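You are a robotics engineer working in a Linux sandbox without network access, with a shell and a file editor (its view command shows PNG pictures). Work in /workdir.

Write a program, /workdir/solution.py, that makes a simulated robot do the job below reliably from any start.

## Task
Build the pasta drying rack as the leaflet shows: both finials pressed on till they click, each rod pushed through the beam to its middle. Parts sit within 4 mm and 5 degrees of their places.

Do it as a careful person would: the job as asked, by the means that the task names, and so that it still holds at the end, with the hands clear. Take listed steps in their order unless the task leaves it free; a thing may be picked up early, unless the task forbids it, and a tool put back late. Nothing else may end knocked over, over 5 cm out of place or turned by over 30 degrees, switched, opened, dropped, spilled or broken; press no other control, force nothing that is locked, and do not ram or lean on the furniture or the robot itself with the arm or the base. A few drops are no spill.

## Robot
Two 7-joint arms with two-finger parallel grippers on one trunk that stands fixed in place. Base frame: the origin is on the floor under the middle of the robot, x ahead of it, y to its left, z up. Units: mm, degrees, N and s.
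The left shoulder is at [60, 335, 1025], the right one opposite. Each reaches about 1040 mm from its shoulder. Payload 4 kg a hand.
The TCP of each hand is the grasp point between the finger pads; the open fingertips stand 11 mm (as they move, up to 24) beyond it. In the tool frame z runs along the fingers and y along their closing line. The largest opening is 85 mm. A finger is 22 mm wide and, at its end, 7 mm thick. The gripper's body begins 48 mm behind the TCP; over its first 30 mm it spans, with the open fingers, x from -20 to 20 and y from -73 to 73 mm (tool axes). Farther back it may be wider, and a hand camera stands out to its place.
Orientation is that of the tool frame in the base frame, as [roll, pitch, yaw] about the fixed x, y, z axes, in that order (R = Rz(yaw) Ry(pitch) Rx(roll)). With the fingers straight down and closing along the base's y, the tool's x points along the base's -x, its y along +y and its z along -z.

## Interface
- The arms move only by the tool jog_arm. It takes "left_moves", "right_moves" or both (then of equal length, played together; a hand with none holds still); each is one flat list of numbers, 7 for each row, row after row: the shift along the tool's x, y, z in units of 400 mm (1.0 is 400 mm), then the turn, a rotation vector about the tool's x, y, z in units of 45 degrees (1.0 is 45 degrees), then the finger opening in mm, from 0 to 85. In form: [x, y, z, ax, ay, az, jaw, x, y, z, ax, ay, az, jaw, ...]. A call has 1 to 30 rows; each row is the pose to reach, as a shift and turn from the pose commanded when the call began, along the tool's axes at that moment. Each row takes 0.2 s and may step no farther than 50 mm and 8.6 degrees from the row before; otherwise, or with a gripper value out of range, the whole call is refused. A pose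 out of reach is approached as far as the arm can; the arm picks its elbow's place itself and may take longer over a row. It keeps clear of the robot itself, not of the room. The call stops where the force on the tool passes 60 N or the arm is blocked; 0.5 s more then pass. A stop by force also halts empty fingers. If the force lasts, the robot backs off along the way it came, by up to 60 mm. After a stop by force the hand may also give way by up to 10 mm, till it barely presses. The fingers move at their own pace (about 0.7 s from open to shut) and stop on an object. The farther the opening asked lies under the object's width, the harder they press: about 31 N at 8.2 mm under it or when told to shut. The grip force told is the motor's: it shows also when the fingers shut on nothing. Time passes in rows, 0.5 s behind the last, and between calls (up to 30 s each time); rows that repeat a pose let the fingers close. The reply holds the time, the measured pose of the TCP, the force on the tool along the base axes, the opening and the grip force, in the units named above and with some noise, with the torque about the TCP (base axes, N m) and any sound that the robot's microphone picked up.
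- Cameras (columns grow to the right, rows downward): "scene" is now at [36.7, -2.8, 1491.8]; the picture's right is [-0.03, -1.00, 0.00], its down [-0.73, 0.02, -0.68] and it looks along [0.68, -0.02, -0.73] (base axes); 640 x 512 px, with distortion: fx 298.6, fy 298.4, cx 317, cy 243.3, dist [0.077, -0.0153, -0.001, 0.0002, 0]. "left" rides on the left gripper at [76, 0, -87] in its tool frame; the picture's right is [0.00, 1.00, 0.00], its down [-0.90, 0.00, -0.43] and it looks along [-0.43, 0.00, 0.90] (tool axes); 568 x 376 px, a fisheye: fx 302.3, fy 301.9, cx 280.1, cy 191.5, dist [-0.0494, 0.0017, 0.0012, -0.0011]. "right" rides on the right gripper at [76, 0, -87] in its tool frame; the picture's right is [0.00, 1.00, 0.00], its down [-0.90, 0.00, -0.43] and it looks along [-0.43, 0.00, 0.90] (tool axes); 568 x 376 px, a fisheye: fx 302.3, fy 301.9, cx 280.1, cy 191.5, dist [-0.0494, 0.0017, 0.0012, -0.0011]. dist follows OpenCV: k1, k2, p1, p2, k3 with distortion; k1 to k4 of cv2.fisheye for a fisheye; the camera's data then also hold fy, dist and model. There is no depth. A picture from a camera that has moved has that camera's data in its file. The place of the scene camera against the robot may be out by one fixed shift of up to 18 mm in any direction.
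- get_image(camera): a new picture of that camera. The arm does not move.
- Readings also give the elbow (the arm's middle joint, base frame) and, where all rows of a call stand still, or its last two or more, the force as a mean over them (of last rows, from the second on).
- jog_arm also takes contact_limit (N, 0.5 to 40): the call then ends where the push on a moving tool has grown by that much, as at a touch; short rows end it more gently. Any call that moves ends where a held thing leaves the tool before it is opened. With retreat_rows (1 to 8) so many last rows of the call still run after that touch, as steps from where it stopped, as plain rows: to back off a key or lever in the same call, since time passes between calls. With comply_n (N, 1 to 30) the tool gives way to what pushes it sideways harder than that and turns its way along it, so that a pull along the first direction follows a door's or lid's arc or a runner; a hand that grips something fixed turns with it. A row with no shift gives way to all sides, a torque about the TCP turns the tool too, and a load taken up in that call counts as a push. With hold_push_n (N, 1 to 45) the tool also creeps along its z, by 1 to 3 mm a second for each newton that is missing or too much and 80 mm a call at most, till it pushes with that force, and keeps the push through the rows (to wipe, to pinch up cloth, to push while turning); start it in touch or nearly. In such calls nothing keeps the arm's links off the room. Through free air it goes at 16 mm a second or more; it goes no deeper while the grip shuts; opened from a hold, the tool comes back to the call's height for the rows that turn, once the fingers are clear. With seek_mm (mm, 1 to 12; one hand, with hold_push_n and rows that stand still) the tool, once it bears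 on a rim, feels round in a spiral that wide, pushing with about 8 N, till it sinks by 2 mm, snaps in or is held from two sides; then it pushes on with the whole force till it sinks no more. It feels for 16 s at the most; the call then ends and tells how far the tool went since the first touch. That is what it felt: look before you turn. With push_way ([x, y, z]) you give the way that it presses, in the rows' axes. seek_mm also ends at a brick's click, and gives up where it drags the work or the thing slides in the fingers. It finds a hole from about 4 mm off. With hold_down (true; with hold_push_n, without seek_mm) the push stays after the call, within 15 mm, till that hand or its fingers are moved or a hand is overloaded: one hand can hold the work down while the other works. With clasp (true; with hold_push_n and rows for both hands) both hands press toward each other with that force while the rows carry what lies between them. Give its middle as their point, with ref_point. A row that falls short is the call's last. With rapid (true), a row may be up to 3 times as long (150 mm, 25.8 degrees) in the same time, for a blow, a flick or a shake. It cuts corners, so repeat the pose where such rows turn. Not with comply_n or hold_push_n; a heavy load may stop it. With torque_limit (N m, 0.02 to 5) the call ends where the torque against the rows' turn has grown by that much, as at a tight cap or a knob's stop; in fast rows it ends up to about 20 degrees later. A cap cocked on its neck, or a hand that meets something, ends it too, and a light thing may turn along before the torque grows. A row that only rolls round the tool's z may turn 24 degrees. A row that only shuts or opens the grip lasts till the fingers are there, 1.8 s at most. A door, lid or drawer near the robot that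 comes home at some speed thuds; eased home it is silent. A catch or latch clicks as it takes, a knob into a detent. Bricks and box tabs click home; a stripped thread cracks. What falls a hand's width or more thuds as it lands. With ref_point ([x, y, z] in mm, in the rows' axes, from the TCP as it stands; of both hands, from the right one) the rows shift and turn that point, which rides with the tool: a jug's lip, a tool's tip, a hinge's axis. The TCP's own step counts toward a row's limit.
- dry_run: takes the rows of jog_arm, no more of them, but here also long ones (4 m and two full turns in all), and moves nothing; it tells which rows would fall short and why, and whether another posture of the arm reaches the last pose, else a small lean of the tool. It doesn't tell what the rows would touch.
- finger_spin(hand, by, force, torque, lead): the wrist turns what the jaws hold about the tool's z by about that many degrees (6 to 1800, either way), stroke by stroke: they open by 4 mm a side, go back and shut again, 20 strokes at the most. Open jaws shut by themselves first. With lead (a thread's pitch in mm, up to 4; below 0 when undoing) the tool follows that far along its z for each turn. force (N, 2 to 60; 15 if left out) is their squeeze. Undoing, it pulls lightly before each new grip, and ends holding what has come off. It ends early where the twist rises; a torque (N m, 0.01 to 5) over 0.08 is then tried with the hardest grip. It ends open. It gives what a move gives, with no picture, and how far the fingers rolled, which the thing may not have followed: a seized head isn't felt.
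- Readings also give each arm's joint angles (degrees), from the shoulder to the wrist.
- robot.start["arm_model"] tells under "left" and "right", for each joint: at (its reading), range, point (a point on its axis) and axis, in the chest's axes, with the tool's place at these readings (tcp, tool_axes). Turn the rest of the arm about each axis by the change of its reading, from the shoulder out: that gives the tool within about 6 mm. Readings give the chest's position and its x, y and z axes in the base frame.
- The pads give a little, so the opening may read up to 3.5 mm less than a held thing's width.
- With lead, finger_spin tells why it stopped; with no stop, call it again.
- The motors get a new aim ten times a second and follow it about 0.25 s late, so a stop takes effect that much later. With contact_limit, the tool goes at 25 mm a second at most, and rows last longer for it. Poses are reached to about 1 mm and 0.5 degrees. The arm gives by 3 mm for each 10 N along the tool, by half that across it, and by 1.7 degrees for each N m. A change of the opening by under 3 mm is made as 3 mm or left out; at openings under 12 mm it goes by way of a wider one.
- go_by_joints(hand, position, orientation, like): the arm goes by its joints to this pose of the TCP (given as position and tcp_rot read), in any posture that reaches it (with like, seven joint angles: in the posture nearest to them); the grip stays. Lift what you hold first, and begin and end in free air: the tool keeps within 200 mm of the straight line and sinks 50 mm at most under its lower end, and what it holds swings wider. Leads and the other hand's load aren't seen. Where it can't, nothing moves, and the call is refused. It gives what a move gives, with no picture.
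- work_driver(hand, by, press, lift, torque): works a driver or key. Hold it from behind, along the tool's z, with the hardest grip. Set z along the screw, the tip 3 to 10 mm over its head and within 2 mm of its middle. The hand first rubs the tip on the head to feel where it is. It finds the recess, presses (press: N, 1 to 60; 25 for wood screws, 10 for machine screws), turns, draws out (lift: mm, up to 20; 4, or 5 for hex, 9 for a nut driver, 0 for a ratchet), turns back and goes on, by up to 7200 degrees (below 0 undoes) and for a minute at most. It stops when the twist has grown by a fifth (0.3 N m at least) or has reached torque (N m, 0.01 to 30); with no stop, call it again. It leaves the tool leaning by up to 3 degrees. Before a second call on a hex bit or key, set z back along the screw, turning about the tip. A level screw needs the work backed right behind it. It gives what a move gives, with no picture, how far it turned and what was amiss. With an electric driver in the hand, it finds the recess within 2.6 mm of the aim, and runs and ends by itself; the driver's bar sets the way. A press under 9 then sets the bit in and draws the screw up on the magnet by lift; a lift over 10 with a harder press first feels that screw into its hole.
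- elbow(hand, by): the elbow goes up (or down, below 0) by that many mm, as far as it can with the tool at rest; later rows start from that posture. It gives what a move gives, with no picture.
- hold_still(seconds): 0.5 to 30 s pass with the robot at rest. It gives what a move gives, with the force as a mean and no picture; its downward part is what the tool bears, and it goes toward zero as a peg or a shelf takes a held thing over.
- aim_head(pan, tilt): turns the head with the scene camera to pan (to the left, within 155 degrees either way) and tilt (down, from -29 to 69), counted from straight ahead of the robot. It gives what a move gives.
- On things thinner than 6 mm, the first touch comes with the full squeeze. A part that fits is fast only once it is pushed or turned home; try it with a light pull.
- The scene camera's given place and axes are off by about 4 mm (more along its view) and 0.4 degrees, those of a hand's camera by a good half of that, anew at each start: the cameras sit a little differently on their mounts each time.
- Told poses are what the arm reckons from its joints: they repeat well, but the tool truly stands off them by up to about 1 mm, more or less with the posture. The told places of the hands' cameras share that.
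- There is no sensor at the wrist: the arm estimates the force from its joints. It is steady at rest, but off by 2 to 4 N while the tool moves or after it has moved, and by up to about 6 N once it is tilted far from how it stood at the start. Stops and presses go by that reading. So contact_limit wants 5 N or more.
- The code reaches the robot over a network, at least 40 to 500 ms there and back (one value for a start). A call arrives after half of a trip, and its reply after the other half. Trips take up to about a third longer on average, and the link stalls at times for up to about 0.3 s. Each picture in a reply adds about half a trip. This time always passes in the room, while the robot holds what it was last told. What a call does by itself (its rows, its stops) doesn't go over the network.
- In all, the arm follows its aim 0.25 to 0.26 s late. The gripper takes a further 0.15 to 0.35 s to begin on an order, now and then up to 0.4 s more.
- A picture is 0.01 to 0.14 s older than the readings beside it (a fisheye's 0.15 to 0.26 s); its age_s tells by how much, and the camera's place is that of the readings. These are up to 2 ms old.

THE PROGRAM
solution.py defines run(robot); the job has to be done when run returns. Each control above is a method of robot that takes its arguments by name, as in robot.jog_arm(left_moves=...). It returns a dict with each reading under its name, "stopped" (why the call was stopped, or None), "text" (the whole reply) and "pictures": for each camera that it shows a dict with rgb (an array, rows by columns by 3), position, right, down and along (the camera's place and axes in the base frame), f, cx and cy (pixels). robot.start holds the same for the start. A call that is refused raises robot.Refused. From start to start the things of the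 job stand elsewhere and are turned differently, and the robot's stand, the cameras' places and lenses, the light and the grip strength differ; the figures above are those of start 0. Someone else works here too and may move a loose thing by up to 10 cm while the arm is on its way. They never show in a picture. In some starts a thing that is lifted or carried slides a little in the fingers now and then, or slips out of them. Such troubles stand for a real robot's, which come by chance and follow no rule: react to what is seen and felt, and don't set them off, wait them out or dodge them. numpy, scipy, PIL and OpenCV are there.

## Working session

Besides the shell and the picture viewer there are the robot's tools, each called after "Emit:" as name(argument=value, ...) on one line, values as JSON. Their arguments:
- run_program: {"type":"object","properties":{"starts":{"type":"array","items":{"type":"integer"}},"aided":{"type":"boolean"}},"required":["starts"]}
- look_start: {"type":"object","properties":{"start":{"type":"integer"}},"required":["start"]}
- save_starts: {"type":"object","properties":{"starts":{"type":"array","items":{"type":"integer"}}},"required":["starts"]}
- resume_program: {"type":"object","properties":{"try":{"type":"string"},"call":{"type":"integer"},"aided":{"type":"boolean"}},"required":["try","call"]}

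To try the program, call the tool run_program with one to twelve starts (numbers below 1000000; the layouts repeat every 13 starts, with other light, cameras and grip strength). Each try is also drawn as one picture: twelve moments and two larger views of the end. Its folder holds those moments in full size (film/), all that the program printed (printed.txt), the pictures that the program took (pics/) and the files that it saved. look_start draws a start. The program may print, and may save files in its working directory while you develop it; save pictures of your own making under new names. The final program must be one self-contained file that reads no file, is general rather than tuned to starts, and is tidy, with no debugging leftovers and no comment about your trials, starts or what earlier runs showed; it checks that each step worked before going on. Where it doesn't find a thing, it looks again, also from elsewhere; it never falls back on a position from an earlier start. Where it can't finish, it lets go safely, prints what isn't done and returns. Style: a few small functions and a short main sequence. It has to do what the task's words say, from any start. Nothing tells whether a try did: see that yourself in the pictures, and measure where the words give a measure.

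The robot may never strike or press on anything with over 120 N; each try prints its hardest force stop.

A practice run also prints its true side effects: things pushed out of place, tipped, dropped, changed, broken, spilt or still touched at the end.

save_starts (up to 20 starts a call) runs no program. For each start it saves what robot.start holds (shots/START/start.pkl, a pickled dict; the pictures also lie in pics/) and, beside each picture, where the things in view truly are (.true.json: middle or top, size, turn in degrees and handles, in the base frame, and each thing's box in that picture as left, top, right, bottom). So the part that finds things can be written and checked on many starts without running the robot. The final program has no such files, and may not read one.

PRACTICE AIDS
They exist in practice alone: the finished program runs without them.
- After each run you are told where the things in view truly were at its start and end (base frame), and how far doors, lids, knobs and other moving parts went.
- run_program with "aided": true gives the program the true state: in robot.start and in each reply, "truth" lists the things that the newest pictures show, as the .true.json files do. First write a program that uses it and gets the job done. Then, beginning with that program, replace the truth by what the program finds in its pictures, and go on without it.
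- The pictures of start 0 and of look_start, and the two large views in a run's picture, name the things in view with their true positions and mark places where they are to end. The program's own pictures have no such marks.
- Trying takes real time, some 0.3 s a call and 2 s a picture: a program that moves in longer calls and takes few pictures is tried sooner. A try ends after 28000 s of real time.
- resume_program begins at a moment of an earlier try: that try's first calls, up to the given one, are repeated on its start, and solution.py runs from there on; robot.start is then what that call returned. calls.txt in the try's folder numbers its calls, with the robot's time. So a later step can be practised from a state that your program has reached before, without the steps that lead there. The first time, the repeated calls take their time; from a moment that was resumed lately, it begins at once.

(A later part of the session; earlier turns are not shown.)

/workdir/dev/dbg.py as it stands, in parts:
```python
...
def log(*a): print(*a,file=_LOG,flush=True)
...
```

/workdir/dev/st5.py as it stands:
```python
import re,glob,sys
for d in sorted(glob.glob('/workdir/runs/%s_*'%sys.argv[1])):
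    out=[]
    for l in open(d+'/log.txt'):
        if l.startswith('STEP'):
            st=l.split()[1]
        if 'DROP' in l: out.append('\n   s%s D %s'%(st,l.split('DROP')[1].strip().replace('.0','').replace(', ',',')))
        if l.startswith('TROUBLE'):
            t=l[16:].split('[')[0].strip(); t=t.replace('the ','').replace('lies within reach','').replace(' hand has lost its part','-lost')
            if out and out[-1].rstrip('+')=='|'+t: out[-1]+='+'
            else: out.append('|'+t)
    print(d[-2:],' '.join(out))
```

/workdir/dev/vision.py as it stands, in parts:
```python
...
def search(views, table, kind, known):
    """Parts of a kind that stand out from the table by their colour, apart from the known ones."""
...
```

Emit:
run_program(starts=[78,71,84,85,86,87,88,89,90,91])

```text
start 78: the program ran to its end; ended at 1246 s after 711 calls; force stops 0; side effects: none; picture: runs/039_start78/film.png
truly, at the start (base frame, mm): pasta rack base middle [794.0, -82.0, 753.0], turned -87.0 degrees; rack upright middle [584.0, 108.0, 754.0], turned -97.0 degrees; rack upright middle [584.0, -137.0, 754.0], turned -92.0 degrees; rack beam middle [523.0, -16.0, 755.0], turned 90.0 degrees; drying rod middle [739.0, 395.0, 756.0], turned -112.0 degrees; drying rod middle [723.0, 356.0, 756.0], turned -112.0 degrees; drying rod middle [707.0, 318.0, 756.0], turned -112.0 degrees; drying rod middle [691.0, 279.0, 756.0], turned -112.0 degrees; drying rod middle [670.0, -365.0, 756.0], turned -52.0 degrees; drying rod middle [696.0, -398.0, 756.0], turned -52.0 degrees; drying rod middle [722.0, -431.0, 756.0], turned -52.0 degrees; drying rod middle [749.0, -464.0, 756.0], turned -52.0 degrees; rack finial middle [662.0, 90.0, 754.0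], turned -144.0 degrees; rack finial middle [649.0, -90.0, 754.0], turned -161.0 degrees; rod rest middle [715.0, 337.0, 746.0], turned -112.0 degrees; rod rest middle [709.0, -414.0, 746.0], turned -52.0 degrees
truly, at the end (base frame, mm): pasta rack base middle [793.0, -83.0, 753.0], turned -87.0 degrees; rack upright middle [785.0, 67.0, 853.0], turned -177.0 degrees; rack upright middle [801.0, -232.0, 853.0], turned 3.0 degrees; rack beam middle [793.0, -83.0, 932.0], turned 93.0 degrees; drying rod middle [782.0, 32.0, 932.0], turned -87.0 degrees; drying rod middle [790.0, -1.0, 932.0], turned -87.0 degrees; drying rod middle [788.0, -33.0, 932.0], turned -87.0 degrees; drying rod middle [835.0, -63.0, 931.0], turned 96.0 degrees; drying rod middle [670.0, -365.0, 756.0], turned -52.0 degrees; drying rod middle [778.0, -41.0, 773.0], turned 95.0 degrees; drying rod middle [722.0, -431.0, 756.0], turned -52.0 degrees; drying rod middle [749.0, -464.0, 756.0], turned -52.0 degrees; rack finial middle [785.0, 67.0, 961.0], turned -147.0 degrees; rack finial middle [802.0, -232.0, 961.0], turned -165.0 degrees; rod rest middle [709.0, -414.0, 746.0], turned -52.0 degrees; rod rest middle [709.0, 341.0, 746.0], turned -115.0 degrees
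Trouble: the left hand has lost its part
Trouble: the right hand has lost its part
Trouble: the right hand has lost its part
Trouble: the right hand was held up: None
Trouble: the fingers cannot get down to the rod
Trouble: the fingers cannot get down to the rod
Trouble: the fingers cannot get down to the rod
Stopped: the fingers cannot get down to the rod
Not done: rod, rod, rod, rod, rod, centring

start 71: the program ran to its end; ended at 1034 s after 569 calls; force stops 0; side effects: none; picture: runs/039_start71/film.png
truly, at the start (base frame, mm): pasta rack base middle [772.0, -65.0, 753.0], turned -102.0 degrees; rack upright middle [566.0, 126.0, 754.0], turned -93.0 degrees; rack upright middle [568.0, -170.0, 754.0], turned -94.0 degrees; rack beam middle [630.0, 7.0, 755.0], turned -88.0 degrees; drying rod middle [665.0, 405.0, 756.0], turned -96.0 degrees; drying rod middle [661.0, 364.0, 756.0], turned -96.0 degrees; drying rod middle [656.0, 322.0, 756.0], turned -96.0 degrees; drying rod middle [652.0, 280.0, 756.0], turned -96.0 degrees; drying rod middle [727.0, -367.0, 756.0], turned -55.0 degrees; drying rod middle [751.0, -401.0, 756.0], turned -55.0 degrees; drying rod middle [775.0, -436.0, 756.0], turned -55.0 degrees; drying rod middle [799.0, -470.0, 756.0], turned -55.0 degrees; rack finial middle [509.0, 147.0, 754.0], turned 64.0 degrees; rack finial middle [619.0, -212.0, 754.0], turned -93.0 degrees; rod rest middle [658.0, 343.0, 746.0], turned -96.0 degrees
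truly, at the end (base frame, mm): pasta rack base middle [771.0, -65.0, 753.0], turned -102.0 degrees; rack upright middle [803.0, 82.0, 853.0], turned 168.0 degrees; rack upright middle [740.0, -212.0, 853.0], turned -13.0 degrees; rack beam middle [772.0, -65.0, 932.0], turned -102.0 degrees; drying rod middle [797.0, 48.0, 932.0], turned -101.0 degrees; drying rod middle [789.0, 16.0, 932.0], turned -102.0 degrees; drying rod middle [776.0, -49.0, 932.0], turned -103.0 degrees; drying rod middle [783.0, -16.0, 932.0], turned -103.0 degrees; drying rod middle [767.0, -80.0, 932.0], turned -103.0 degrees; drying rod middle [761.0, -113.0, 932.0], turned -104.0 degrees; drying rod middle [755.0, -145.0, 932.0], turned -103.0 degrees; drying rod middle [747.0, -177.0, 932.0], turned -103.0 degrees; rack finial middle [803.0, 82.0, 961.0], turned 23.0 degrees; rack finial middle [740.0, -212.0, 961.0], turned -117.0 degrees; rod rest middle [763.0, -419.0, 746.0], turned -55.0 degrees; rod rest middle [658.0, 343.0, 746.0], turned -96.0 degrees
The rack is built.

start 84: the program ran to its end; ended at 995 s after 594 calls; force stops 0; side effects: none; picture: runs/039_start84/film.png
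truly, at the start (base frame, mm): pasta rack base middle [772.0, -65.0, 753.0], turned -102.0 degrees; rack upright middle [566.0, 126.0, 754.0], turned -93.0 degrees; rack upright middle [568.0, -169.0, 754.0], turned -94.0 degrees; rack beam middle [630.0, 7.0, 755.0], turned -88.0 degrees; drying rod middle [665.0, 406.0, 756.0], turned -96.0 degrees; drying rod middle [661.0, 364.0, 756.0], turned -96.0 degrees; drying rod middle [656.0, 322.0, 756.0], turned -96.0 degrees; drying rod middle [652.0, 280.0, 756.0], turned -96.0 degrees; drying rod middle [727.0, -367.0, 756.0], turned -55.0 degrees; drying rod middle [751.0, -401.0, 756.0], turned -55.0 degrees; drying rod middle [775.0, -435.0, 756.0], turned -55.0 degrees; drying rod middle [799.0, -470.0, 756.0], turned -55.0 degrees; rack finial middle [509.0, 147.0, 754.0], turned 64.0 degrees; rack finial middle [619.0, -211.0, 754.0], turned -93.0 degrees; rod rest middle [658.0, 343.0, 746.0], turned -96.0 degrees
truly, at the end (base frame, mm): pasta rack base middle [771.0, -65.0, 753.0], turned -102.0 degrees; rack upright middle [803.0, 82.0, 853.0], turned 168.0 degrees; rack upright middle [739.0, -211.0, 853.0], turned -12.0 degrees; rack beam middle [771.0, -65.0, 932.0], turned -102.0 degrees; drying rod middle [793.0, 49.0, 932.0], turned -102.0 degrees; drying rod middle [787.0, 16.0, 932.0], turned -102.0 degrees; drying rod middle [773.0, -49.0, 932.0], turned -102.0 degrees; drying rod middle [781.0, -16.0, 932.0], turned -103.0 degrees; drying rod middle [767.0, -81.0, 932.0], turned -102.0 degrees; drying rod middle [759.0, -113.0, 932.0], turned -102.0 degrees; drying rod middle [753.0, -145.0, 932.0], turned -102.0 degrees; drying rod middle [746.0, -177.0, 932.0], turned -102.0 degrees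; rack finial middle [803.0, 82.0, 961.0], turned 43.0 degrees; rack finial middle [739.0, -211.0, 961.0], turned -38.0 degrees; rod rest middle [763.0, -418.0, 746.0], turned -55.0 degrees; rod rest middle [658.0, 343.0, 746.0], turned -96.0 degrees
Trouble: stopped (right hand): the arm was blocked (upper arm on something outside); the commanded pose is now the measured one
The rack is built.

start 85: the program ran to its end; ended at 790 s after 427 calls; force stops 0; side effects: none; picture: runs/039_start85/film.png
truly, at the start (base frame, mm): pasta rack base middle [831.0, -152.0, 753.0], turned -82.0 degrees; rack upright middle [584.0, 1.0, 754.0], turned -89.0 degrees; rack upright middle [591.0, -260.0, 754.0], turned -85.0 degrees; rack beam middle [661.0, -188.0, 755.0], turned -93.0 degrees; drying rod middle [664.0, 299.0, 756.0], turned -70.0 degrees; drying rod middle [679.0, 259.0, 756.0], turned -70.0 degrees; drying rod middle [693.0, 220.0, 756.0], turned -70.0 degrees; drying rod middle [707.0, 180.0, 756.0], turned -70.0 degrees; drying rod middle [689.0, -441.0, 756.0], turned -112.0 degrees; drying rod middle [674.0, -480.0, 756.0], turned -112.0 degrees; drying rod middle [658.0, -519.0, 756.0], turned -112.0 degrees; drying rod middle [643.0, -558.0, 756.0], turned -112.0 degrees; rack finial middle [529.0, 14.0, 754.0], turned -53.0 degrees; rack finial middle [525.0, -195.0, 754.0], turned -7.0 degrees; rod rest middle [686.0, 239.0, 746.0], turned -70.0 degrees; rod rest middle [666.0, -500.0, 746.0], turned -112.0 degrees
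truly, at the end (base frame, mm): pasta rack base middle [831.0, -152.0, 753.0], turned -82.0 degrees; rack upright middle [811.0, -3.0, 853.0], turned -172.0 degrees; rack upright middle [851.0, -300.0, 853.0], turned 7.0 degrees; rack beam middle [831.0, -151.0, 932.0], turned -82.0 degrees; drying rod middle [816.0, -37.0, 932.0], turned -82.0 degrees; drying rod middle [821.0, -69.0, 932.0], turned -83.0 degrees; drying rod middle [823.0, -102.0, 932.0], turned -83.0 degrees; drying rod middle [829.0, -134.0, 932.0], turned -83.0 degrees; drying rod middle [832.0, -168.0, 932.0], turned -83.0 degrees; drying rod middle [837.0, -200.0, 932.0], turned -83.0 degrees; drying rod middle [841.0, -233.0, 932.0], turned -83.0 degrees; drying rod middle [845.0, -266.0, 932.0], turned -82.0 degrees; rack finial middle [811.0, -3.0, 961.0], turned -54.0 degrees; rack finial middle [851.0, -300.0, 961.0], turned -66.0 degrees; rod rest middle [666.0, -500.0, 746.0], turned -112.0 degrees; red tape gun middle [694.0, 564.0, 769.0], turned 10.0 degrees
The rack is built.

start 86: the program ran to its end; ended at 1413 s after 682 calls; force stops 0; side effects: none; picture: runs/039_start86/film.png
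truly, at the start (base frame, mm): pasta rack base middle [829.0, 10.0, 753.0], turned -79.0 degrees; rack upright middle [603.0, 144.0, 754.0], turned -79.0 degrees; rack upright middle [634.0, -144.0, 754.0], turned -83.0 degrees; rack beam middle [691.0, -24.0, 755.0], turned -90.0 degrees; drying rod middle [748.0, 427.0, 756.0], turned -78.0 degrees; drying rod middle [757.0, 386.0, 756.0], turned -78.0 degrees; drying rod middle [765.0, 345.0, 756.0], turned -78.0 degrees; drying rod middle [774.0, 303.0, 756.0], turned -78.0 degrees; drying rod middle [699.0, -342.0, 756.0], turned -80.0 degrees; drying rod middle [707.0, -384.0, 756.0], turned -80.0 degrees; drying rod middle [714.0, -425.0, 756.0], turned -80.0 degrees; drying rod middle [721.0, -466.0, 756.0], turned -80.0 degrees; rack finial middle [673.0, 213.0, 754.0], turned -54.0 degrees; rack finial middle [764.0, -256.0, 754.0], turned 22.0 degrees; rod rest middle [710.0, -404.0, 746.0], turned -80.0 degrees
truly, at the end (base frame, mm): pasta rack base middle [829.0, 10.0, 753.0], turned -79.0 degrees; rack upright middle [801.0, 157.0, 853.0], turned -169.0 degrees; rack upright middle [858.0, -138.0, 853.0], turned 11.0 degrees; rack beam middle [830.0, 10.0, 932.0], turned -79.0 degrees; drying rod middle [802.0, 122.0, 932.0], turned -79.0 degrees; drying rod middle [811.0, 90.0, 932.0], turned -79.0 degrees; drying rod middle [813.0, 57.0, 932.0], turned -79.0 degrees; drying rod middle [799.0, 188.0, 746.0], turned -79.0 degrees; drying rod middle [819.0, 24.0, 932.0], turned -80.0 degrees; drying rod middle [825.0, -8.0, 932.0], turned -80.0 degrees; drying rod middle [835.0, -40.0, 932.0], turned -80.0 degrees; drying rod middle [845.0, -71.0, 932.0], turned -79.0 degrees; rack finial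 middle [801.0, 157.0, 961.0], turned -53.0 degrees; rack finial middle [858.0, -138.0, 961.0], turned 29.0 degrees; rod rest middle [710.0, -404.0, 746.0], turned -80.0 degrees
Trouble: the left hand has lost its part
Trouble: no rod lies within reach
Trouble: no rod lies within reach
Trouble: no rod lies within reach
Trouble: no rod lies within reach
Trouble: no rod lies within reach
Trouble: no rod lies within reach
Trouble: no rod lies within reach
Stopped: no rod lies within reach
Not done: rod, centring

start 87: the program ran to its end; ended at 916 s after 466 calls; force stops 0; side effects: none; picture: runs/039_start87/film.png
truly, at the start (base frame, mm): pasta rack base middle [792.0, 12.0, 753.0], turned -71.0 degrees; rack upright middle [573.0, 146.0, 754.0], turned -83.0 degrees; rack upright middle [548.0, -100.0, 754.0], turned -93.0 degrees; rack beam middle [651.0, -19.0, 755.0], turned -90.0 degrees; drying rod middle [681.0, 403.0, 756.0], turned -61.0 degrees; drying rod middle [702.0, 366.0, 756.0], turned -61.0 degrees; drying rod middle [722.0, 330.0, 756.0], turned -61.0 degrees; drying rod middle [743.0, 293.0, 756.0], turned -61.0 degrees; drying rod middle [767.0, -332.0, 756.0], turned -89.0 degrees; drying rod middle [767.0, -374.0, 756.0], turned -89.0 degrees; drying rod middle [768.0, -416.0, 756.0], turned -89.0 degrees; drying rod middle [768.0, -458.0, 756.0], turned -89.0 degrees; rack finial middle [513.0, 210.0, 754.0], turned -93.0 degrees; rack finial middle [854.0, -227.0, 754.0], turned 7.0 degrees; rod rest middle [712.0, 348.0, 746.0], turned -61.0 degrees; rod rest middle [767.0, -395.0, 746.0], turned -89.0 degrees
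truly, at the end (base frame, mm): pasta rack base middle [792.0, 12.0, 753.0], turned -71.0 degrees; rack upright middle [742.0, 154.0, 853.0], turned 109.0 degrees; rack upright middle [842.0, -129.0, 853.0], turned 19.0 degrees; rack beam middle [792.0, 13.0, 932.0], turned -71.0 degrees; drying rod middle [763.0, 90.0, 932.0], turned -71.0 degrees; drying rod middle [753.0, 121.0, 932.0], turned -71.0 degrees; drying rod middle [775.0, 59.0, 932.0], turned -71.0 degrees; drying rod middle [787.0, 28.0, 932.0], turned -71.0 degrees; drying rod middle [796.0, -3.0, 932.0], turned -72.0 degrees; drying rod middle [807.0, -34.0, 932.0], turned -72.0 degrees; drying rod middle [818.0, -66.0, 932.0], turned -71.0 degrees; drying rod middle [830.0, -96.0, 932.0], turned -71.0 degrees; rack finial middle [742.0, 154.0, 961.0], turned -94.0 degrees; rack finial middle [842.0, -129.0, 961.0], turned 20.0 degrees; rod rest middle [767.0, -394.0, 746.0], turned -90.0 degrees; rod rest middle [712.0, 348.0, 746.0], turned -61.0 degrees
Trouble: the upright is not where it was
The rack is built.

start 88: the program ran to its end; ended at 1064 s after 693 calls; force stops 0; side effects: none; picture: runs/039_start88/film.png
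truly, at the start (base frame, mm): pasta rack base middle [779.0, -65.0, 753.0], turned 75.0 degrees; rack upright middle [558.0, -14.0, 754.0], turned -88.0 degrees; rack upright middle [580.0, -252.0, 754.0], turned -90.0 degrees; rack beam middle [628.0, -139.0, 755.0], turned -90.0 degrees; drying rod middle [653.0, 294.0, 756.0], turned -90.0 degrees; drying rod middle [653.0, 252.0, 756.0], turned -90.0 degrees; drying rod middle [652.0, 210.0, 756.0], turned -90.0 degrees; drying rod middle [652.0, 168.0, 756.0], turned -90.0 degrees; drying rod middle [651.0, -419.0, 756.0], turned -72.0 degrees; drying rod middle [664.0, -459.0, 756.0], turned -72.0 degrees; drying rod middle [677.0, -499.0, 756.0], turned -72.0 degrees; drying rod middle [689.0, -539.0, 756.0], turned -72.0 degrees; rack finial middle [644.0, 107.0, 754.0], turned 53.0 degrees; rack finial middle [532.0, -186.0, 754.0], turned -87.0 degrees; rod rest middle [653.0, 231.0, 746.0], turned -90.0 degrees; rod rest middle [670.0, -479.0, 746.0], turned -72.0 degrees
truly, at the end (base frame, mm): pasta rack base middle [779.0, -65.0, 753.0], turned 75.0 degrees; rack upright middle [817.0, 80.0, 853.0], turned 165.0 degrees; rack upright middle [741.0, -210.0, 853.0], turned 75.0 degrees; rack beam middle [779.0, -65.0, 932.0], turned -104.0 degrees; drying rod middle [782.0, -49.0, 932.0], turned -105.0 degrees; drying rod middle [799.0, 16.0, 932.0], turned -104.0 degrees; drying rod middle [791.0, -16.0, 932.0], turned -105.0 degrees; drying rod middle [808.0, 47.0, 932.0], turned -105.0 degrees; drying rod middle [775.0, -80.0, 932.0], turned -104.0 degrees; drying rod middle [766.0, -112.0, 932.0], turned -105.0 degrees; drying rod middle [757.0, -144.0, 932.0], turned -105.0 degrees; drying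 rod middle [751.0, -177.0, 932.0], turned -104.0 degrees; rack finial middle [817.0, 80.0, 961.0], turned 38.0 degrees; rack finial middle [741.0, -210.0, 961.0], turned -50.0 degrees; rod rest middle [670.0, -479.0, 746.0], turned -72.0 degrees; rod rest middle [652.0, 231.0, 746.0], turned -91.0 degrees
The rack is built.

start 89: the program ran to its end; ended at 768 s after 435 calls; force stops 0; side effects: none; picture: runs/039_start89/film.png
truly, at the start (base frame, mm): pasta rack base middle [790.0, 42.0, 753.0], turned 102.0 degrees; rack upright middle [609.0, 127.0, 754.0], turned -81.0 degrees; rack upright middle [549.0, -159.0, 754.0], turned -81.0 degrees; rack beam middle [670.0, 14.0, 755.0], turned -90.0 degrees; drying rod middle [717.0, 420.0, 756.0], turned -98.0 degrees; drying rod middle [711.0, 378.0, 756.0], turned -98.0 degrees; drying rod middle [705.0, 337.0, 756.0], turned -98.0 degrees; drying rod middle [699.0, 295.0, 756.0], turned -98.0 degrees; drying rod middle [660.0, -319.0, 756.0], turned -99.0 degrees; drying rod middle [653.0, -360.0, 756.0], turned -99.0 degrees; drying rod middle [646.0, -402.0, 756.0], turned -99.0 degrees; drying rod middle [639.0, -443.0, 756.0], turned -99.0 degrees; rack finial middle [580.0, -13.0, 754.0], turned -92.0 degrees; rack finial middle [816.0, -191.0, 754.0], turned -102.0 degrees; rod rest middle [650.0, -381.0, 746.0], turned -99.0 degrees
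truly, at the end (base frame, mm): pasta rack base middle [790.0, 42.0, 753.0], turned 101.0 degrees; rack upright middle [760.0, 189.0, 853.0], turned 102.0 degrees; rack upright middle [820.0, -105.0, 853.0], turned 12.0 degrees; rack beam middle [790.0, 41.0, 932.0], turned -78.0 degrees; drying rod middle [768.0, 155.0, 932.0], turned -79.0 degrees; drying rod middle [775.0, 122.0, 932.0], turned -78.0 degrees; drying rod middle [782.0, 90.0, 932.0], turned -78.0 degrees; drying rod middle [789.0, 58.0, 932.0], turned -78.0 degrees; drying rod middle [794.0, 25.0, 932.0], turned -79.0 degrees; drying rod middle [802.0, -7.0, 932.0], turned -79.0 degrees; drying rod middle [809.0, -39.0, 932.0], turned -79.0 degrees; drying rod middle [813.0, -72.0, 932.0], turned -78.0 degrees; rack finial middle [760.0, 189.0, 961.0], turned -94.0 degrees; rack finial middle [820.0, -105.0, 961.0], turned -116.0 degrees; rod rest middle [650.0, -381.0, 746.0], turned -99.0 degrees
The rack is built.

start 90: the program ran to its end; ended at 1559 s after 1090 calls; force stops 0; side effects: none; picture: runs/039_start90/film.png
truly, at the start (base frame, mm): pasta rack base middle [453.0, 621.0, 753.0], turned -38.0 degrees; rack upright middle [260.0, 557.0, 754.0], turned -50.0 degrees; rack upright middle [430.0, 384.0, 754.0], turned -46.0 degrees; rack beam middle [440.0, 462.0, 755.0], turned -44.0 degrees; drying rod middle [122.0, 844.0, 756.0], turned -53.0 degrees; drying rod middle [148.0, 811.0, 756.0], turned -53.0 degrees; drying rod middle [173.0, 777.0, 756.0], turned -53.0 degrees; drying rod middle [199.0, 744.0, 756.0], turned -53.0 degrees; drying rod middle [693.0, 403.0, 756.0], turned -12.0 degrees; drying rod middle [734.0, 394.0, 756.0],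 turned -12.0 degrees; drying rod middle [775.0, 385.0, 756.0], turned -12.0 degrees; drying rod middle [816.0, 377.0, 756.0], turned -12.0 degrees; rack finial middle [281.0, 451.0, 754.0], turned 37.0 degrees; rack finial middle [491.0, 237.0, 754.0], turned -143.0 degrees; rod rest middle [160.0, 794.0, 746.0], turned -53.0 degrees; red tape gun middle [-50.0, 1031.0, 769.0], turned 55.0 degrees
truly, at the end (base frame, mm): pasta rack base middle [451.0, 619.0, 753.0], turned -37.0 degrees; rack upright middle [330.0, 708.0, 853.0], turned -36.0 degrees; rack upright middle [571.0, 530.0, 853.0], turned 53.0 degrees; rack beam middle [450.0, 619.0, 932.0], turned -37.0 degrees; drying rod middle [357.0, 687.0, 932.0], turned -37.0 degrees; drying rod middle [384.0, 668.0, 932.0], turned -37.0 degrees; drying rod middle [410.0, 648.0, 932.0], turned -37.0 degrees; drying rod middle [437.0, 628.0, 932.0], turned -37.0 degrees; drying rod middle [463.0, 609.0, 932.0], turned -37.0 degrees; drying rod middle [490.0, 590.0, 932.0], turned -37.0 degrees; drying rod middle [517.0, 570.0, 932.0], turned -37.0 degrees; drying rod middle [543.0, 549.0, 932.0], turned -36.0 degrees; rack finial middle [330.0, 708.0, 961.0], turned 159.0 degrees; rack finial middle [571.0, 530.0, 961.0], turned -143.0 degrees; rod rest middle [754.0, 390.0, 746.0], turned -12.0 degrees
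Trouble: the beam does not go in
Trouble: the right arm finds no way
Trouble: the right arm finds no way
Trouble: the base is not where it should be
Trouble: the rod does not go in
The rack is built.

start 91: the program ran to its end; ended at 1073 s after 723 calls; force stops 0; side effects: none; picture: runs/039_start91/film.png
truly, at the start (base frame, mm): pasta rack base middle [794.0, -82.0, 753.0], turned -87.0 degrees; rack upright middle [584.0, 108.0, 754.0], turned -97.0 degrees; rack upright middle [584.0, -137.0, 754.0], turned -92.0 degrees; rack beam middle [523.0, -15.0, 755.0], turned 90.0 degrees; drying rod middle [739.0, 395.0, 756.0], turned -112.0 degrees; drying rod middle [723.0, 357.0, 756.0], turned -112.0 degrees; drying rod middle [707.0, 318.0, 756.0], turned -112.0 degrees; drying rod middle [691.0, 279.0, 756.0], turned -112.0 degrees; drying rod middle [670.0, -365.0, 756.0], turned -51.0 degrees; drying rod middle [696.0, -397.0, 756.0], turned -51.0 degrees; drying rod middle [723.0, -430.0, 756.0], turned -51.0 degrees; drying rod middle [749.0, -463.0, 756.0], turned -51.0 degrees; rack finial middle [662.0, 90.0, 754.0], turned -144.0 degrees; rack finial middle [649.0, -89.0, 754.0], turned -161.0 degrees; rod rest middle [715.0, 337.0, 746.0], turned -112.0 degrees; rod rest middle [710.0, -414.0, 746.0], turned -51.0 degrees
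truly, at the end (base frame, mm): pasta rack base middle [791.0, -83.0, 753.0], turned -88.0 degrees; rack upright middle [786.0, 67.0, 853.0], turned -178.0 degrees; rack upright middle [797.0, -233.0, 853.0], turned 2.0 degrees; rack beam middle [792.0, -83.0, 932.0], turned 92.0 degrees; drying rod middle [786.0, 33.0, 932.0], turned -88.0 degrees; drying rod middle [788.0, 0.0, 932.0], turned -89.0 degrees; drying rod middle [790.0, -34.0, 932.0], turned -88.0 degrees; drying rod middle [791.0, -67.0, 932.0], turned -88.0 degrees; drying rod middle [790.0, -100.0, 932.0], turned -88.0 degrees; drying rod middle [793.0, -132.0, 932.0], turned -88.0 degrees; drying rod middle [794.0, -165.0, 932.0], turned -88.0 degrees; drying rod middle [795.0, -198.0, 932.0], turned -87.0 degrees; rack finial middle [786.0, 67.0, 961.0], turned -152.0 degrees; rack finial middle [797.0, -233.0, 961.0], turned -164.0 degrees; rod rest middle [715.0, 337.0, 746.0], turned -112.0 degrees; rod rest middle [710.0, -414.0, 746.0], turned -51.0 degrees
The rack is built.
```

```bash
cd /workdir; python dev/st5.py 039 | cut -c1-260; grep -n -B8 -A3 'blocked' runs/039_start84/log.txt | cut -c1-260 | head -30
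```

```text
71 
78 |left-lost |right-lost+ |right hand was held up: None |fingers cannot get down to rod++
84 |stopped (right hand): arm was blocked (upper arm on something outside); commanded pose is now measured one
85 
86 |left-lost |no rod ++++++
87 |upright is not where it was
88 
89 
90 |beam does not go in |right arm finds no way |base is not where it should be |rod does not go in
91 
874-     fit v67 rod s4 share 0.60 d[3.2, 0.9, 0.1, 0.0, -0.0, -0.1] at [776.3, -434.6, 746.1] 0.0s
875-  < refine (np.float64(1.0), True, [775.0, -435.0, 756.0, 0.0, -0.0, 35.0])
876-   723.4 r move [819.7, -403.1, 806.9] F[-0.2, -0.5, 1.4] w28.5/0.1 q[1, 68, 42, 49, 115, -65, -105] e[-0.7, -0.1, 0.8, 0.2, 0.1, -0.3]  
877-   725.6 r move [820.8, -402.6, 770.0] F[-1.0, 1.8, -0.3] w28.5/0.0 q[1, 71, 41, 50, 113, -62, -103] e[0.8, 0.1, 0.3, 0.0, 0.2, 0.2] cl  
878-   727.0 r move [820.8, -402.6, 770.0] F[-0.9, 1.8, -0.3] w11.5/42.8 q[1, 71, 41, 50, 113, -62, -103]   
879-   728.9 r move [820.0, -402.8, 860.2] F[-1.0, 0.5, -0.9] w11.5/43.1 q[1, 65, 44, 46, 117, -70, -109] e[0.2, -0.2, -0.2, 0.0, 0.1, 0.2]  
880-   733.9 r gbj [939.3, -319.1, 1168.0] F[-2.7, 1.7, 0.7] w11.5/43.4 q[12, 44, 30, 66, 68, -23, -65] dq 1  
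881-  EXC swing Refused it found no way there; nothing moved
882:   736.9 r gbj [934.6, -290.8, 1176.2] F[11.3, 2.4, 1.5] w11.5/42.9 q[3, 41, 0, 65, 85, 1, -75] dq 45 stopped (right hand): the arm was blocked (upper arm on something outside); the commanded pose is now the measured one {'the right upper arm leant on some
883:   738.1 r gbj [927.4, -281.0, 1163.2] F[-13.2, 15.0, -11.6] w11.5/42.4 q[0, 41, -5, 66, 84, 2, -69] dq 35 stopped (right hand): the arm was blocked (upper arm on something outside); the commanded pose is now the measured one {'the right upper arm leant on
884:TROUBLE Trouble stopped (right hand): the arm was blocked (upper arm on something outside); the commanded pose is now the measured one ['insert', 'travel', 'travel']
885-  > withdraw
886-   742.9 r gbj [933.9, -258.7, 1058.8] F[-2.8, -0.3, 1.5] w11.5/42.3 q[4, 47, -1, 67, 84, 1, -60] dq 4  {'the right upper arm leant on something, up to 145 N': '', 'hardest press of base, trunk or arm so far': '126 N', 'stops so far': 2}
887-  EXC swing Refused it found no way there; nothing moved
```

```bash
cd /workdir; grep -n 'STEP\|TROUBLE\|SURVEY\|plan_taking (' runs/039_start86/log.txt | cut -c1-260 | tail -36; ls runs/039_start86/film
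```

```text
516:  < plan_taking ('left', (-72, 54, 0), [753.9, 385.7, 756.0, -0.0, 0.0, 11.6], [0.0, 0.0, 0.0], '')
563:STEP 7 rod 236
565:  < plan_taking ('left', (-72, 54, 0), [763.2, 344.7, 756.0, -0.0, 0.0, 11.6], [0.0, 0.0, 0.0], '')
614:STEP 8 rod 266
616:  < plan_taking ('left', (-72, 54, 0), [768.5, 303.0, 756.1, 0.0, -0.0, 11.5], [0.0, 0.0, 0.0], '')
633:TROUBLE Trouble the left hand has lost its part ['insert', 'travel', 'travel', 'swing', 'read']
690:  SURVEY [825.9, 8.3, 753.2, 0.0, -0.0, 11.0] [('rod', 720.0, -467.0, 756.0), ('rod', 711.0, -426.0, 756.0), ('rod', 696.0, -343.0, 756.0), ('rod', 705.0, -384.0, 756.0), ('rod', 791.0, 193.0, 756.0)]
691:STEP 8 rod 294
693:  < plan_taking ('right', (55, 25, 0), [696.3, -343.0, 756.0, -0.0, 0.0, 9.9], [0.0, 0.0, 0.0], '')
812:STEP 9 rod 364
814:  < plan_taking ('right', (54, 45, 0), [704.5, -384.3, 756.0, -0.0, 0.0, 9.9], [0.0, 0.0, 0.0], '')
906:STEP 10 rod 417
908:  < plan_taking ('right', (55, 25, 0), [711.5, -425.7, 756.0, -0.0, 0.0, 9.9], [0.0, 0.0, 0.0], '')
1072:STEP 11 rod 515
1074:  < plan_taking ('right', (-72, 54, 0), [790.8, 192.6, 756.0, -0.0, -0.0, 11.0], [-24.0, 0.0, 0.0], '')
1087:  < plan_taking ('right', (55, 25, 0), [719.6, -466.8, 756.0, -0.0, 0.0, 10.0], [0.0, 0.0, 0.0], '')
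1163:STEP 12 rod 566
1168:TROUBLE Trouble no rod lies within reach ['fetch']
1199:  SURVEY [826.0, 11.0, 753.3, 0.0, -0.0, 11.0] [('rod', 791.0, 192.0, 756.0)]
1200:STEP 12 rod 581
1205:TROUBLE Trouble no rod lies within reach ['fetch']
1282:  SURVEY [825.8, 13.6, 753.2, -0.0, -0.0, 10.9] [('rod', 796.0, 189.0, 746.0)]
1283:STEP 12 rod 626
1288:TROUBLE Trouble no rod lies within reach ['fetch']
1329:  SURVEY [826.6, 8.6, 753.4, 0.0, -0.0, 11.0] [('rod', 791.0, 193.0, 756.0)]
1330:STEP 12 rod 639
1335:TROUBLE Trouble no rod lies within reach ['fetch']
1377:  SURVEY [826.8, 8.8, 753.4, 0.0, -0.0, 10.9] [('rod', 792.0, 193.0, 756.0)]
1378:STEP 12 rod 653
1383:TROUBLE Trouble no rod lies within reach ['fetch']
1419:  SURVEY [826.0, 8.4, 753.2, 0.0, -0.0, 11.0] [('rod', 1032.0, -89.0, 746.0)]
1420:STEP 12 rod 667
1425:TROUBLE Trouble no rod lies within reach ['fetch']
1472:  SURVEY [826.4, 8.5, 753.4, 0.0, -0.0, 11.0] [('rod', 792.0, 193.0, 756.0)]
1473:STEP 12 rod 680
1478:TROUBLE Trouble no rod lies within reach ['fetch']
00_0s.png
01_35s.png
02_99s.png
03_148s.png
04_231s.png
05_329s.png
06_512s.png
07_708s.png
08_873s.png
09_1020s.png
10_1262s.png
11_1413s.png
```

```bash
cd /workdir; sed -n 879,896p runs/039_start84/log.txt | cut -c1-480; ls runs/039_start84/film; grep -n -A8 '^[0-9]* 728.9' runs/039_start84/calls.txt
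```

```text
   728.9 r move [820.0, -402.8, 860.2] F[-1.0, 0.5, -0.9] w11.5/43.1 q[1, 65, 44, 46, 117, -70, -109] e[0.2, -0.2, -0.2, 0.0, 0.1, 0.2]  
   733.9 r gbj [939.3, -319.1, 1168.0] F[-2.7, 1.7, 0.7] w11.5/43.4 q[12, 44, 30, 66, 68, -23, -65] dq 1  
  EXC swing Refused it found no way there; nothing moved
   736.9 r gbj [934.6, -290.8, 1176.2] F[11.3, 2.4, 1.5] w11.5/42.9 q[3, 41, 0, 65, 85, 1, -75] dq 45 stopped (right hand): the arm was blocked (upper arm on something outside); the commanded pose is now the measured one {'the right upper arm leant on something, up to 119 N': '', 'hardest press of base, trunk or arm so far': '110 N', 'stops so far': 1}
   738.1 r gbj [927.4, -281.0, 1163.2] F[-13.2, 15.0, -11.6] w11.5/42.4 q[0, 41, -5, 66, 84, 2, -69] dq 35 stopped (right hand): the arm was blocked (upper arm on something outside); the commanded pose is now the measured one {'the right upper arm leant on something, up to 138 N': '', 'hardest press of base, trunk or arm so far': '119 N', 'stops so far': 2}
TROUBLE Trouble stopped (right hand): the arm was blocked (upper arm on something outside); the commanded pose is now the measured one ['insert', 'travel', 'travel']
  > withdraw
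   742.9 r gbj [933.9, -258.7, 1058.8] F[-2.8, -0.3, 1.5] w11.5/42.3 q[4, 47, -1, 67, 84, 1, -60] dq 4  {'the right upper arm leant on something, up to 145 N': '', 'hardest press of base, trunk or arm so far': '126 N', 'stops so far': 2}
  EXC swing Refused it found no way there; nothing moved
  EXC swing Refused it found no way there; nothing moved
   744.6 r gbj [942.5, -251.4, 1070.8] F[-4.2, 0.7, 3.0] w11.5/42.4 q[5, 48, 4, 65, 88, -8, -63] dq 1  {'hardest press of base, trunk or arm so far': '126 N', 'stops so far': 2}
   745.9 r gbj [941.9, -243.7, 1074.3] F[-2.4, 1.1, 2.9] w11.5/42.9 q[6, 48, 10, 63, 94, -18, -70] dq 1  {'hardest press of base, trunk or arm so far': '126 N', 'stops so far': 2}
   747.1 r gbj [933.9, -238.4, 1069.2] F[-1.7, 0.6, -0.1] w11.5/42.8 q[5, 48, 12, 61, 100, -25, -74] dq 1  {'hardest press of base, trunk or arm so far': '126 N', 'stops so far': 2}
   748.9 r gbj [894.7, -273.6, 1045.6] F[-0.7, 0.8, -0.5] w11.5/42.8 q[7, 48, 27, 59, 109, -44, -82] dq 1  {'hardest press of base, trunk or arm so far': '126 N', 'stops so far': 2}
   750.6 r gbj [829.1, -333.9, 1015.5] F[-1.5, 1.2, -0.7] w11.5/42.4 q[7, 48, 39, 57, 118, -62, -89] dq 0  {'hardest press of base, trunk or arm so far': '126 N', 'stops so far': 2}
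   752.3 r gbj [738.3, -410.8, 1005.7] F[0.0, 0.3, -1.0] w11.5/42.7 q[7, 48, 50, 54, 128, -80, -97] dq 0  {'hardest press of base, trunk or arm so far': '126 N', 'stops so far': 2}
   754.1 r gbj [626.8, -481.0, 1030.5] F[1.2, 0.7, -1.6] w11.5/42.6 q[7, 48, 60, 52, 140, -98, -105] dq 1  {'hardest press of base, trunk or arm so far': '126 N', 'stops so far': 2}
   756.9 l gbj [487.4, 341.1, 1040.8] F[-1.2, -0.5, -0.1] w20.4/0.1 q[-43, 40, -70, 77, 26, 92, 144] dq 0  {'hardest press of base, trunk or arm so far': '126 N', 'stops so far': 2}
00_0s.png
01_34s.png
02_74s.png
03_116s.png
04_169s.png
05_240s.png
06_336s.png
07_467s.png
08_652s.png
09_762s.png
10_895s.png
11_995s.png
416:416 728.9 s jog_arm
417-417 733.9 s go_by_joints
418-418 736.9 s go_by_joints
419-419 738.1 s go_by_joints
420-420 742.9 s go_by_joints
421-421 744.6 s go_by_joints
422-422 745.9 s go_by_joints
423-423 747.1 s go_by_joints
424-424 748.9 s go_by_joints
```

```bash
cd /workdir; cat > dev/st7.py <<'E'
import re,glob,sys,numpy as np
rows=[]
for f in sorted(glob.glob('/workdir/runs/*/log.txt')):
    run,s=map(int,re.search(r'runs/(\d+)_start(\d+)',f).groups())
    if run<int(sys.argv[1]): continue
    last={}; prev=''
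    for l in open(f):
        m=re.search(r'([\d.]+) (\w) (gbj|move) .* q(\[[^]]*\]) (dq (\d+))?',l)
        if m:
            q=eval(m.group(4))
            if m.group(3)=='gbj' and m.group(6): rows.append((run,s,m.group(1),m.group(2),int(m.group(6)),last.get(m.group(2)),q,'stopped' in l,'Refused' in prev))
            last[m.group(2)]=q
        prev=l
dq=np.array([r[4] for r in rows]); print(len(rows),np.histogram(dq,[0,2,4,6,8,12,20,40,400])[0])
for r in rows:
    if r[4]>=int(sys.argv[2]): print(*r)
E
python dev/st7.py 24 9 | cut -c1-150 | tail -60; grep -c Refused runs/039*/log.txt runs/036*/log.txt | tr '\n' ' ' | sed 's/runs\///g; s/\/log.txt//g'
```

```text
11606 [7968 2894  628   84   25    5    1    1]
24 7 269.1 r 9 [-104, 28, -122, 118, 24, 79, 154] [-117, -4, -104, 93, -19, 83, 20] False False
25 15 558.1 r 9 [38, 31, -11, 80, -138, -53, 108] [21, 37, 9, 100, -127, -10, 118] False False
25 16 212.2 r 9 [36, 41, -20, 114, -4, -14, 101] [11, 57, -26, 135, -8, -2, 94] False False
26 33 270.0 r 10 [-49, 11, -42, 82, -10, 67, -147] [-76, 1, -59, 95, -9, 70, -148] False False
26 33 790.9 r 12 [-65, 9, -49, 99, 16, 41, -150] [-94, 0, -76, 107, -3, 67, -151] False False
26 35 514.1 r 11 [26, 39, 38, 88, -28, 35, -64] [8, 49, 1, 88, -8, -2, 6] False False
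27 46 146.7 l 13 [44, 24, 8, 83, -63, -6, -22] [61, -2, 32, 96, -20, 37, 64] False False
27 49 1067.1 r 12 [-52, 7, -37, 88, 7, 88, -31] [-60, 0, -37, 109, -6, 76, -122] False False
29 53 94.5 r 10 [43, 21, 86, 104, -18, 70, -127] [22, 35, 52, 90, 44, 1, -80] False False
31 64 572.3 l 10 [-84, 30, -2, 112, 139, -26, -100] [-64, 21, -4, 110, 125, 0, -101] False True
31 72 380.3 l 11 [19, 60, -71, 39, -92, -86, 119] [-5, 50, -67, 57, -48, -23, 118] False False
31 72 398.1 r 9 [-115, 7, -126, 107, 22, 82, 82] [-138, -22, -132, 96, 12, 81, 20] False False
31 73 159.6 r 10 [-98, 0, -102, 94, 51, 15, 102] [-94, 0, -99, 97, 3, 73, 31] False False
33 73 46.2 l 12 [-36, 52, -86, 94, -65, 67, 107] [-12, 48, -65, 63, -68, 82, 93] False False
36 70 280.7 r 10 [7, 38, 7, 102, 3, -4, 5] [7, 38, 1, 103, -1, 4, 0] False False
36 77 1019.5 l 9 [-16, -7, 0, 117, 14, 54, -44] [-4, 1, -18, 122, 43, 51, -93] False False
36 80 317.7 l 9 [18, 58, -72, 44, -104, -72, 144] [-10, 45, -70, 64, -60, -17, 137] False False
36 80 614.1 r 11 [22, 21, 5, 109, 60, -13, -93] [28, 19, -1, 109, 57, 2, -99] False False
38 78 10.4 r 18 [152, -50, 102, 74, 28, 65, 112] [162, -43, 123, 83, 15, 76, 128] True False
39 84 736.9 r 45 [12, 44, 30, 66, 68, -23, -65] [3, 41, 0, 65, 85, 1, -75] True True
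39 84 738.1 r 35 [3, 41, 0, 65, 85, 1, -75] [0, 41, -5, 66, 84, 2, -69] True False
39 89 146.5 r 9 [16, 41, 1, 89, -140, 3, -3] [19, 40, 2, 88, -150, -3, -15] False False
39 90 1477.1 l 11 [6, -12, 15, 122, 31, 51, -59] [-20, -1, 29, 107, 1, 69, -5] False False
039_start71:5 039_start78:7 039_start84:12 039_start85:2 039_start86:2 039_start87:0 039_start88:6 039_start89:3 039_start90:19 039_start91:0 036_start70:2 036_start73:1 036_start74:0 036_start75:3 036_start76:5 036_start77:12 036_start78:0 036_start79:6 036_start80:3 036_start81:1 036_start82:3 036_start83:5 
```

```bash
cd /workdir; cat > dev/st8.py <<'E'
import re,glob,sys,numpy as np
np.set_printoptions(linewidth=200,suppress=True,precision=2)
rows=[]
for f in sorted(glob.glob('/workdir/runs/*/log.txt')):
    run,s=map(int,re.search(r'runs/(\d+)_start(\d+)',f).groups())
    if run<int(sys.argv[1]): continue
    prev=None; R=[]
    for l in open(f):
        m=re.search(r'([\d.]+) (\w) gbj (\[[^]]*\]).* q(\[[^]]*\]) dq (\d+)',l)
        cur=m and (float(m.group(1)),m.group(2),np.array(eval(m.group(3))),np.array(eval(m.group(4))))
        if cur and prev and cur[1]==prev[1] and 'stopped' not in l:
            R.append((run,s,cur[0],cur[0]-prev[0],np.linalg.norm(cur[2]-prev[2]),*prev[3],*(cur[3]-prev[3])))
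        prev=cur
    rows+=R
R=np.array(rows); dt=R[:,3]; D=np.abs(R[:,12:19]); print(len(R))
best=None
for name,x in dict(maxq=D.max(1),tcp=R[:,4],mix=np.maximum(D.max(1),R[:,4]/5)).items():
    A=np.column_stack([x,np.ones(len(x))]); w=np.linalg.lstsq(A,dt,rcond=None)[0]; r=dt-A@w; print(name,w*[100,1],r.std())
from scipy.optimize import least_squares
f=lambda p:np.maximum((D*np.abs(p[:7])).max(1),R[:,4]*p[7])+p[8]
o=least_squares(lambda p:f(p)-dt,np.r_[np.full(7,.02),.004,1],loss='soft_l1',f_scale=.2); r=dt-f(o.x); print(o.x*100,np.percentile(r,[1,10,50,90,97,99,99.7]))
for i in np.argsort(-r)[:int(sys.argv[2])]: print(R[i,:2].astype(int),R[i,2:4],'%.1f'%r[i],int(R[i,4]),R[i,5:12].astype(int),R[i,12:].astype(int))
E
python dev/st8.py 31 22
```

```text
1662
maxq [5.04 0.87] 0.2875804284524816
tcp [0.59 2.3 ] 1.6506538209811483
mix [4.94 0.68] 0.5340460555521963
[ 4.33  4.16  4.25  4.4   4.95  4.94  4.97  0.42 92.69] [-0.25 -0.15 -0.01  0.22  0.67  0.89  2.15]
[39 85] [155.1   9.6] 4.0 93 [ 14  47  35  93 -97  57  44] [  5  -3  -3  10 -40 -24 -95]
[31 65] [134.3   8.5] 2.8 115 [  34   47   45  101 -104   51   33] [ 12   1   9  11 -41 -17 -96]
[36 73] [116.9   7.5] 2.4 70 [-22  57 -60  95 -37 -25 -12] [ 16  -1  -2  -9 -42 -41 -83]
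[31 71] [68.8  7.7] 2.4 145 [-22  63 -68  95 -15  -3 -14] [  8  -1   2   7 -33 -52 -88]
[39 71] [105.1   7.3] 2.2 154 [-23  64 -68  95  -9  -2 -19] [ 10  -2   3   7 -39 -53 -83]
[39 87] [199.2   7.7] 2.2 132 [  38   50   45   94 -100   54   25] [  2   1   4   6 -31 -14 -93]
[36 77] [169.8   7. ] 1.9 74 [ 14  36   7 112  59  61 -62] [ -1  -6  -4  18  45 -11  84]
[39 90] [117.5   6.8] 1.8 82 [ 18  36  12 112  56  60 -60] [ -5  -6  -8  19  48 -10  81]
[33 73] [46.2  4. ] 1.7 101 [-36  52 -86  94 -65  67 107] [ 24  -4  21 -31  -3  15 -14]
[39 71] [816.6   4. ] 1.6 106 [ 12  44  27  66  60 -15 -73] [  4  -9 -11  10 -30  27  21]
[36 80] [761.2   3.9] 1.4 136 [ 15  31   9 110  52  -3 -61] [  7  -7 -21   5  18  31 -31]
[39 86] [259.6   4.8] 1.4 47 [ 38  57  22  69 114 -26 -24] [ 19   1   2  11  -3  50 -34]
[31 72] [82.5  4. ] 1.1 26 [  6  56 -40  75 -62 -18  -8] [  7   0  -2  -5 -16 -21 -40]
[36 74] [137.7   7.2] 1.1 115 [  44   55   62  100 -104   65   28] [   2    2   -1    0  -26  -18 -105]
[31 66] [915.8   3.7] 1.0 155 [ 30  27   7 114  46  23 -79] [ 10  -3 -17  -4  25  25 -36]
[39 71] [252.3   4.1] 0.9 304 [  11   49   34   54   75  -37 -102] [ 11  -4  21  12 -45  45 -17]
[31 67] [66.6  3.5] 0.9 69 [-27  69 -86  81  70  50  69] [  8 -11  16  12  34   4  31]
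[39 86] [215.6   4.2] 0.9 118 [ 32  61  40  50 -50  79  78] [  0 -18  -3  36 -28 -11 -48]
[39 87] [550.    3.1] 0.9 289 [  10   49  -40  102  113   90 -132] [ 24  -3  -6 -12 -26  -4   6]
[39 87] [532.6   2.6] 0.9 160 [  10   46  -50  108  103   87 -129] [-13   9   5   9  11 -10 -16]
[31 66] [319.3   3.5] 0.9 200 [   4   51  -66   52   71   76 -105] [-31  13 -36  39 -14 -21  34]
[31 73] [102.9   3.4] 0.8 229 [-18  48 -69  65  47  91 139] [-38   1 -23  19   2   4  11]
```

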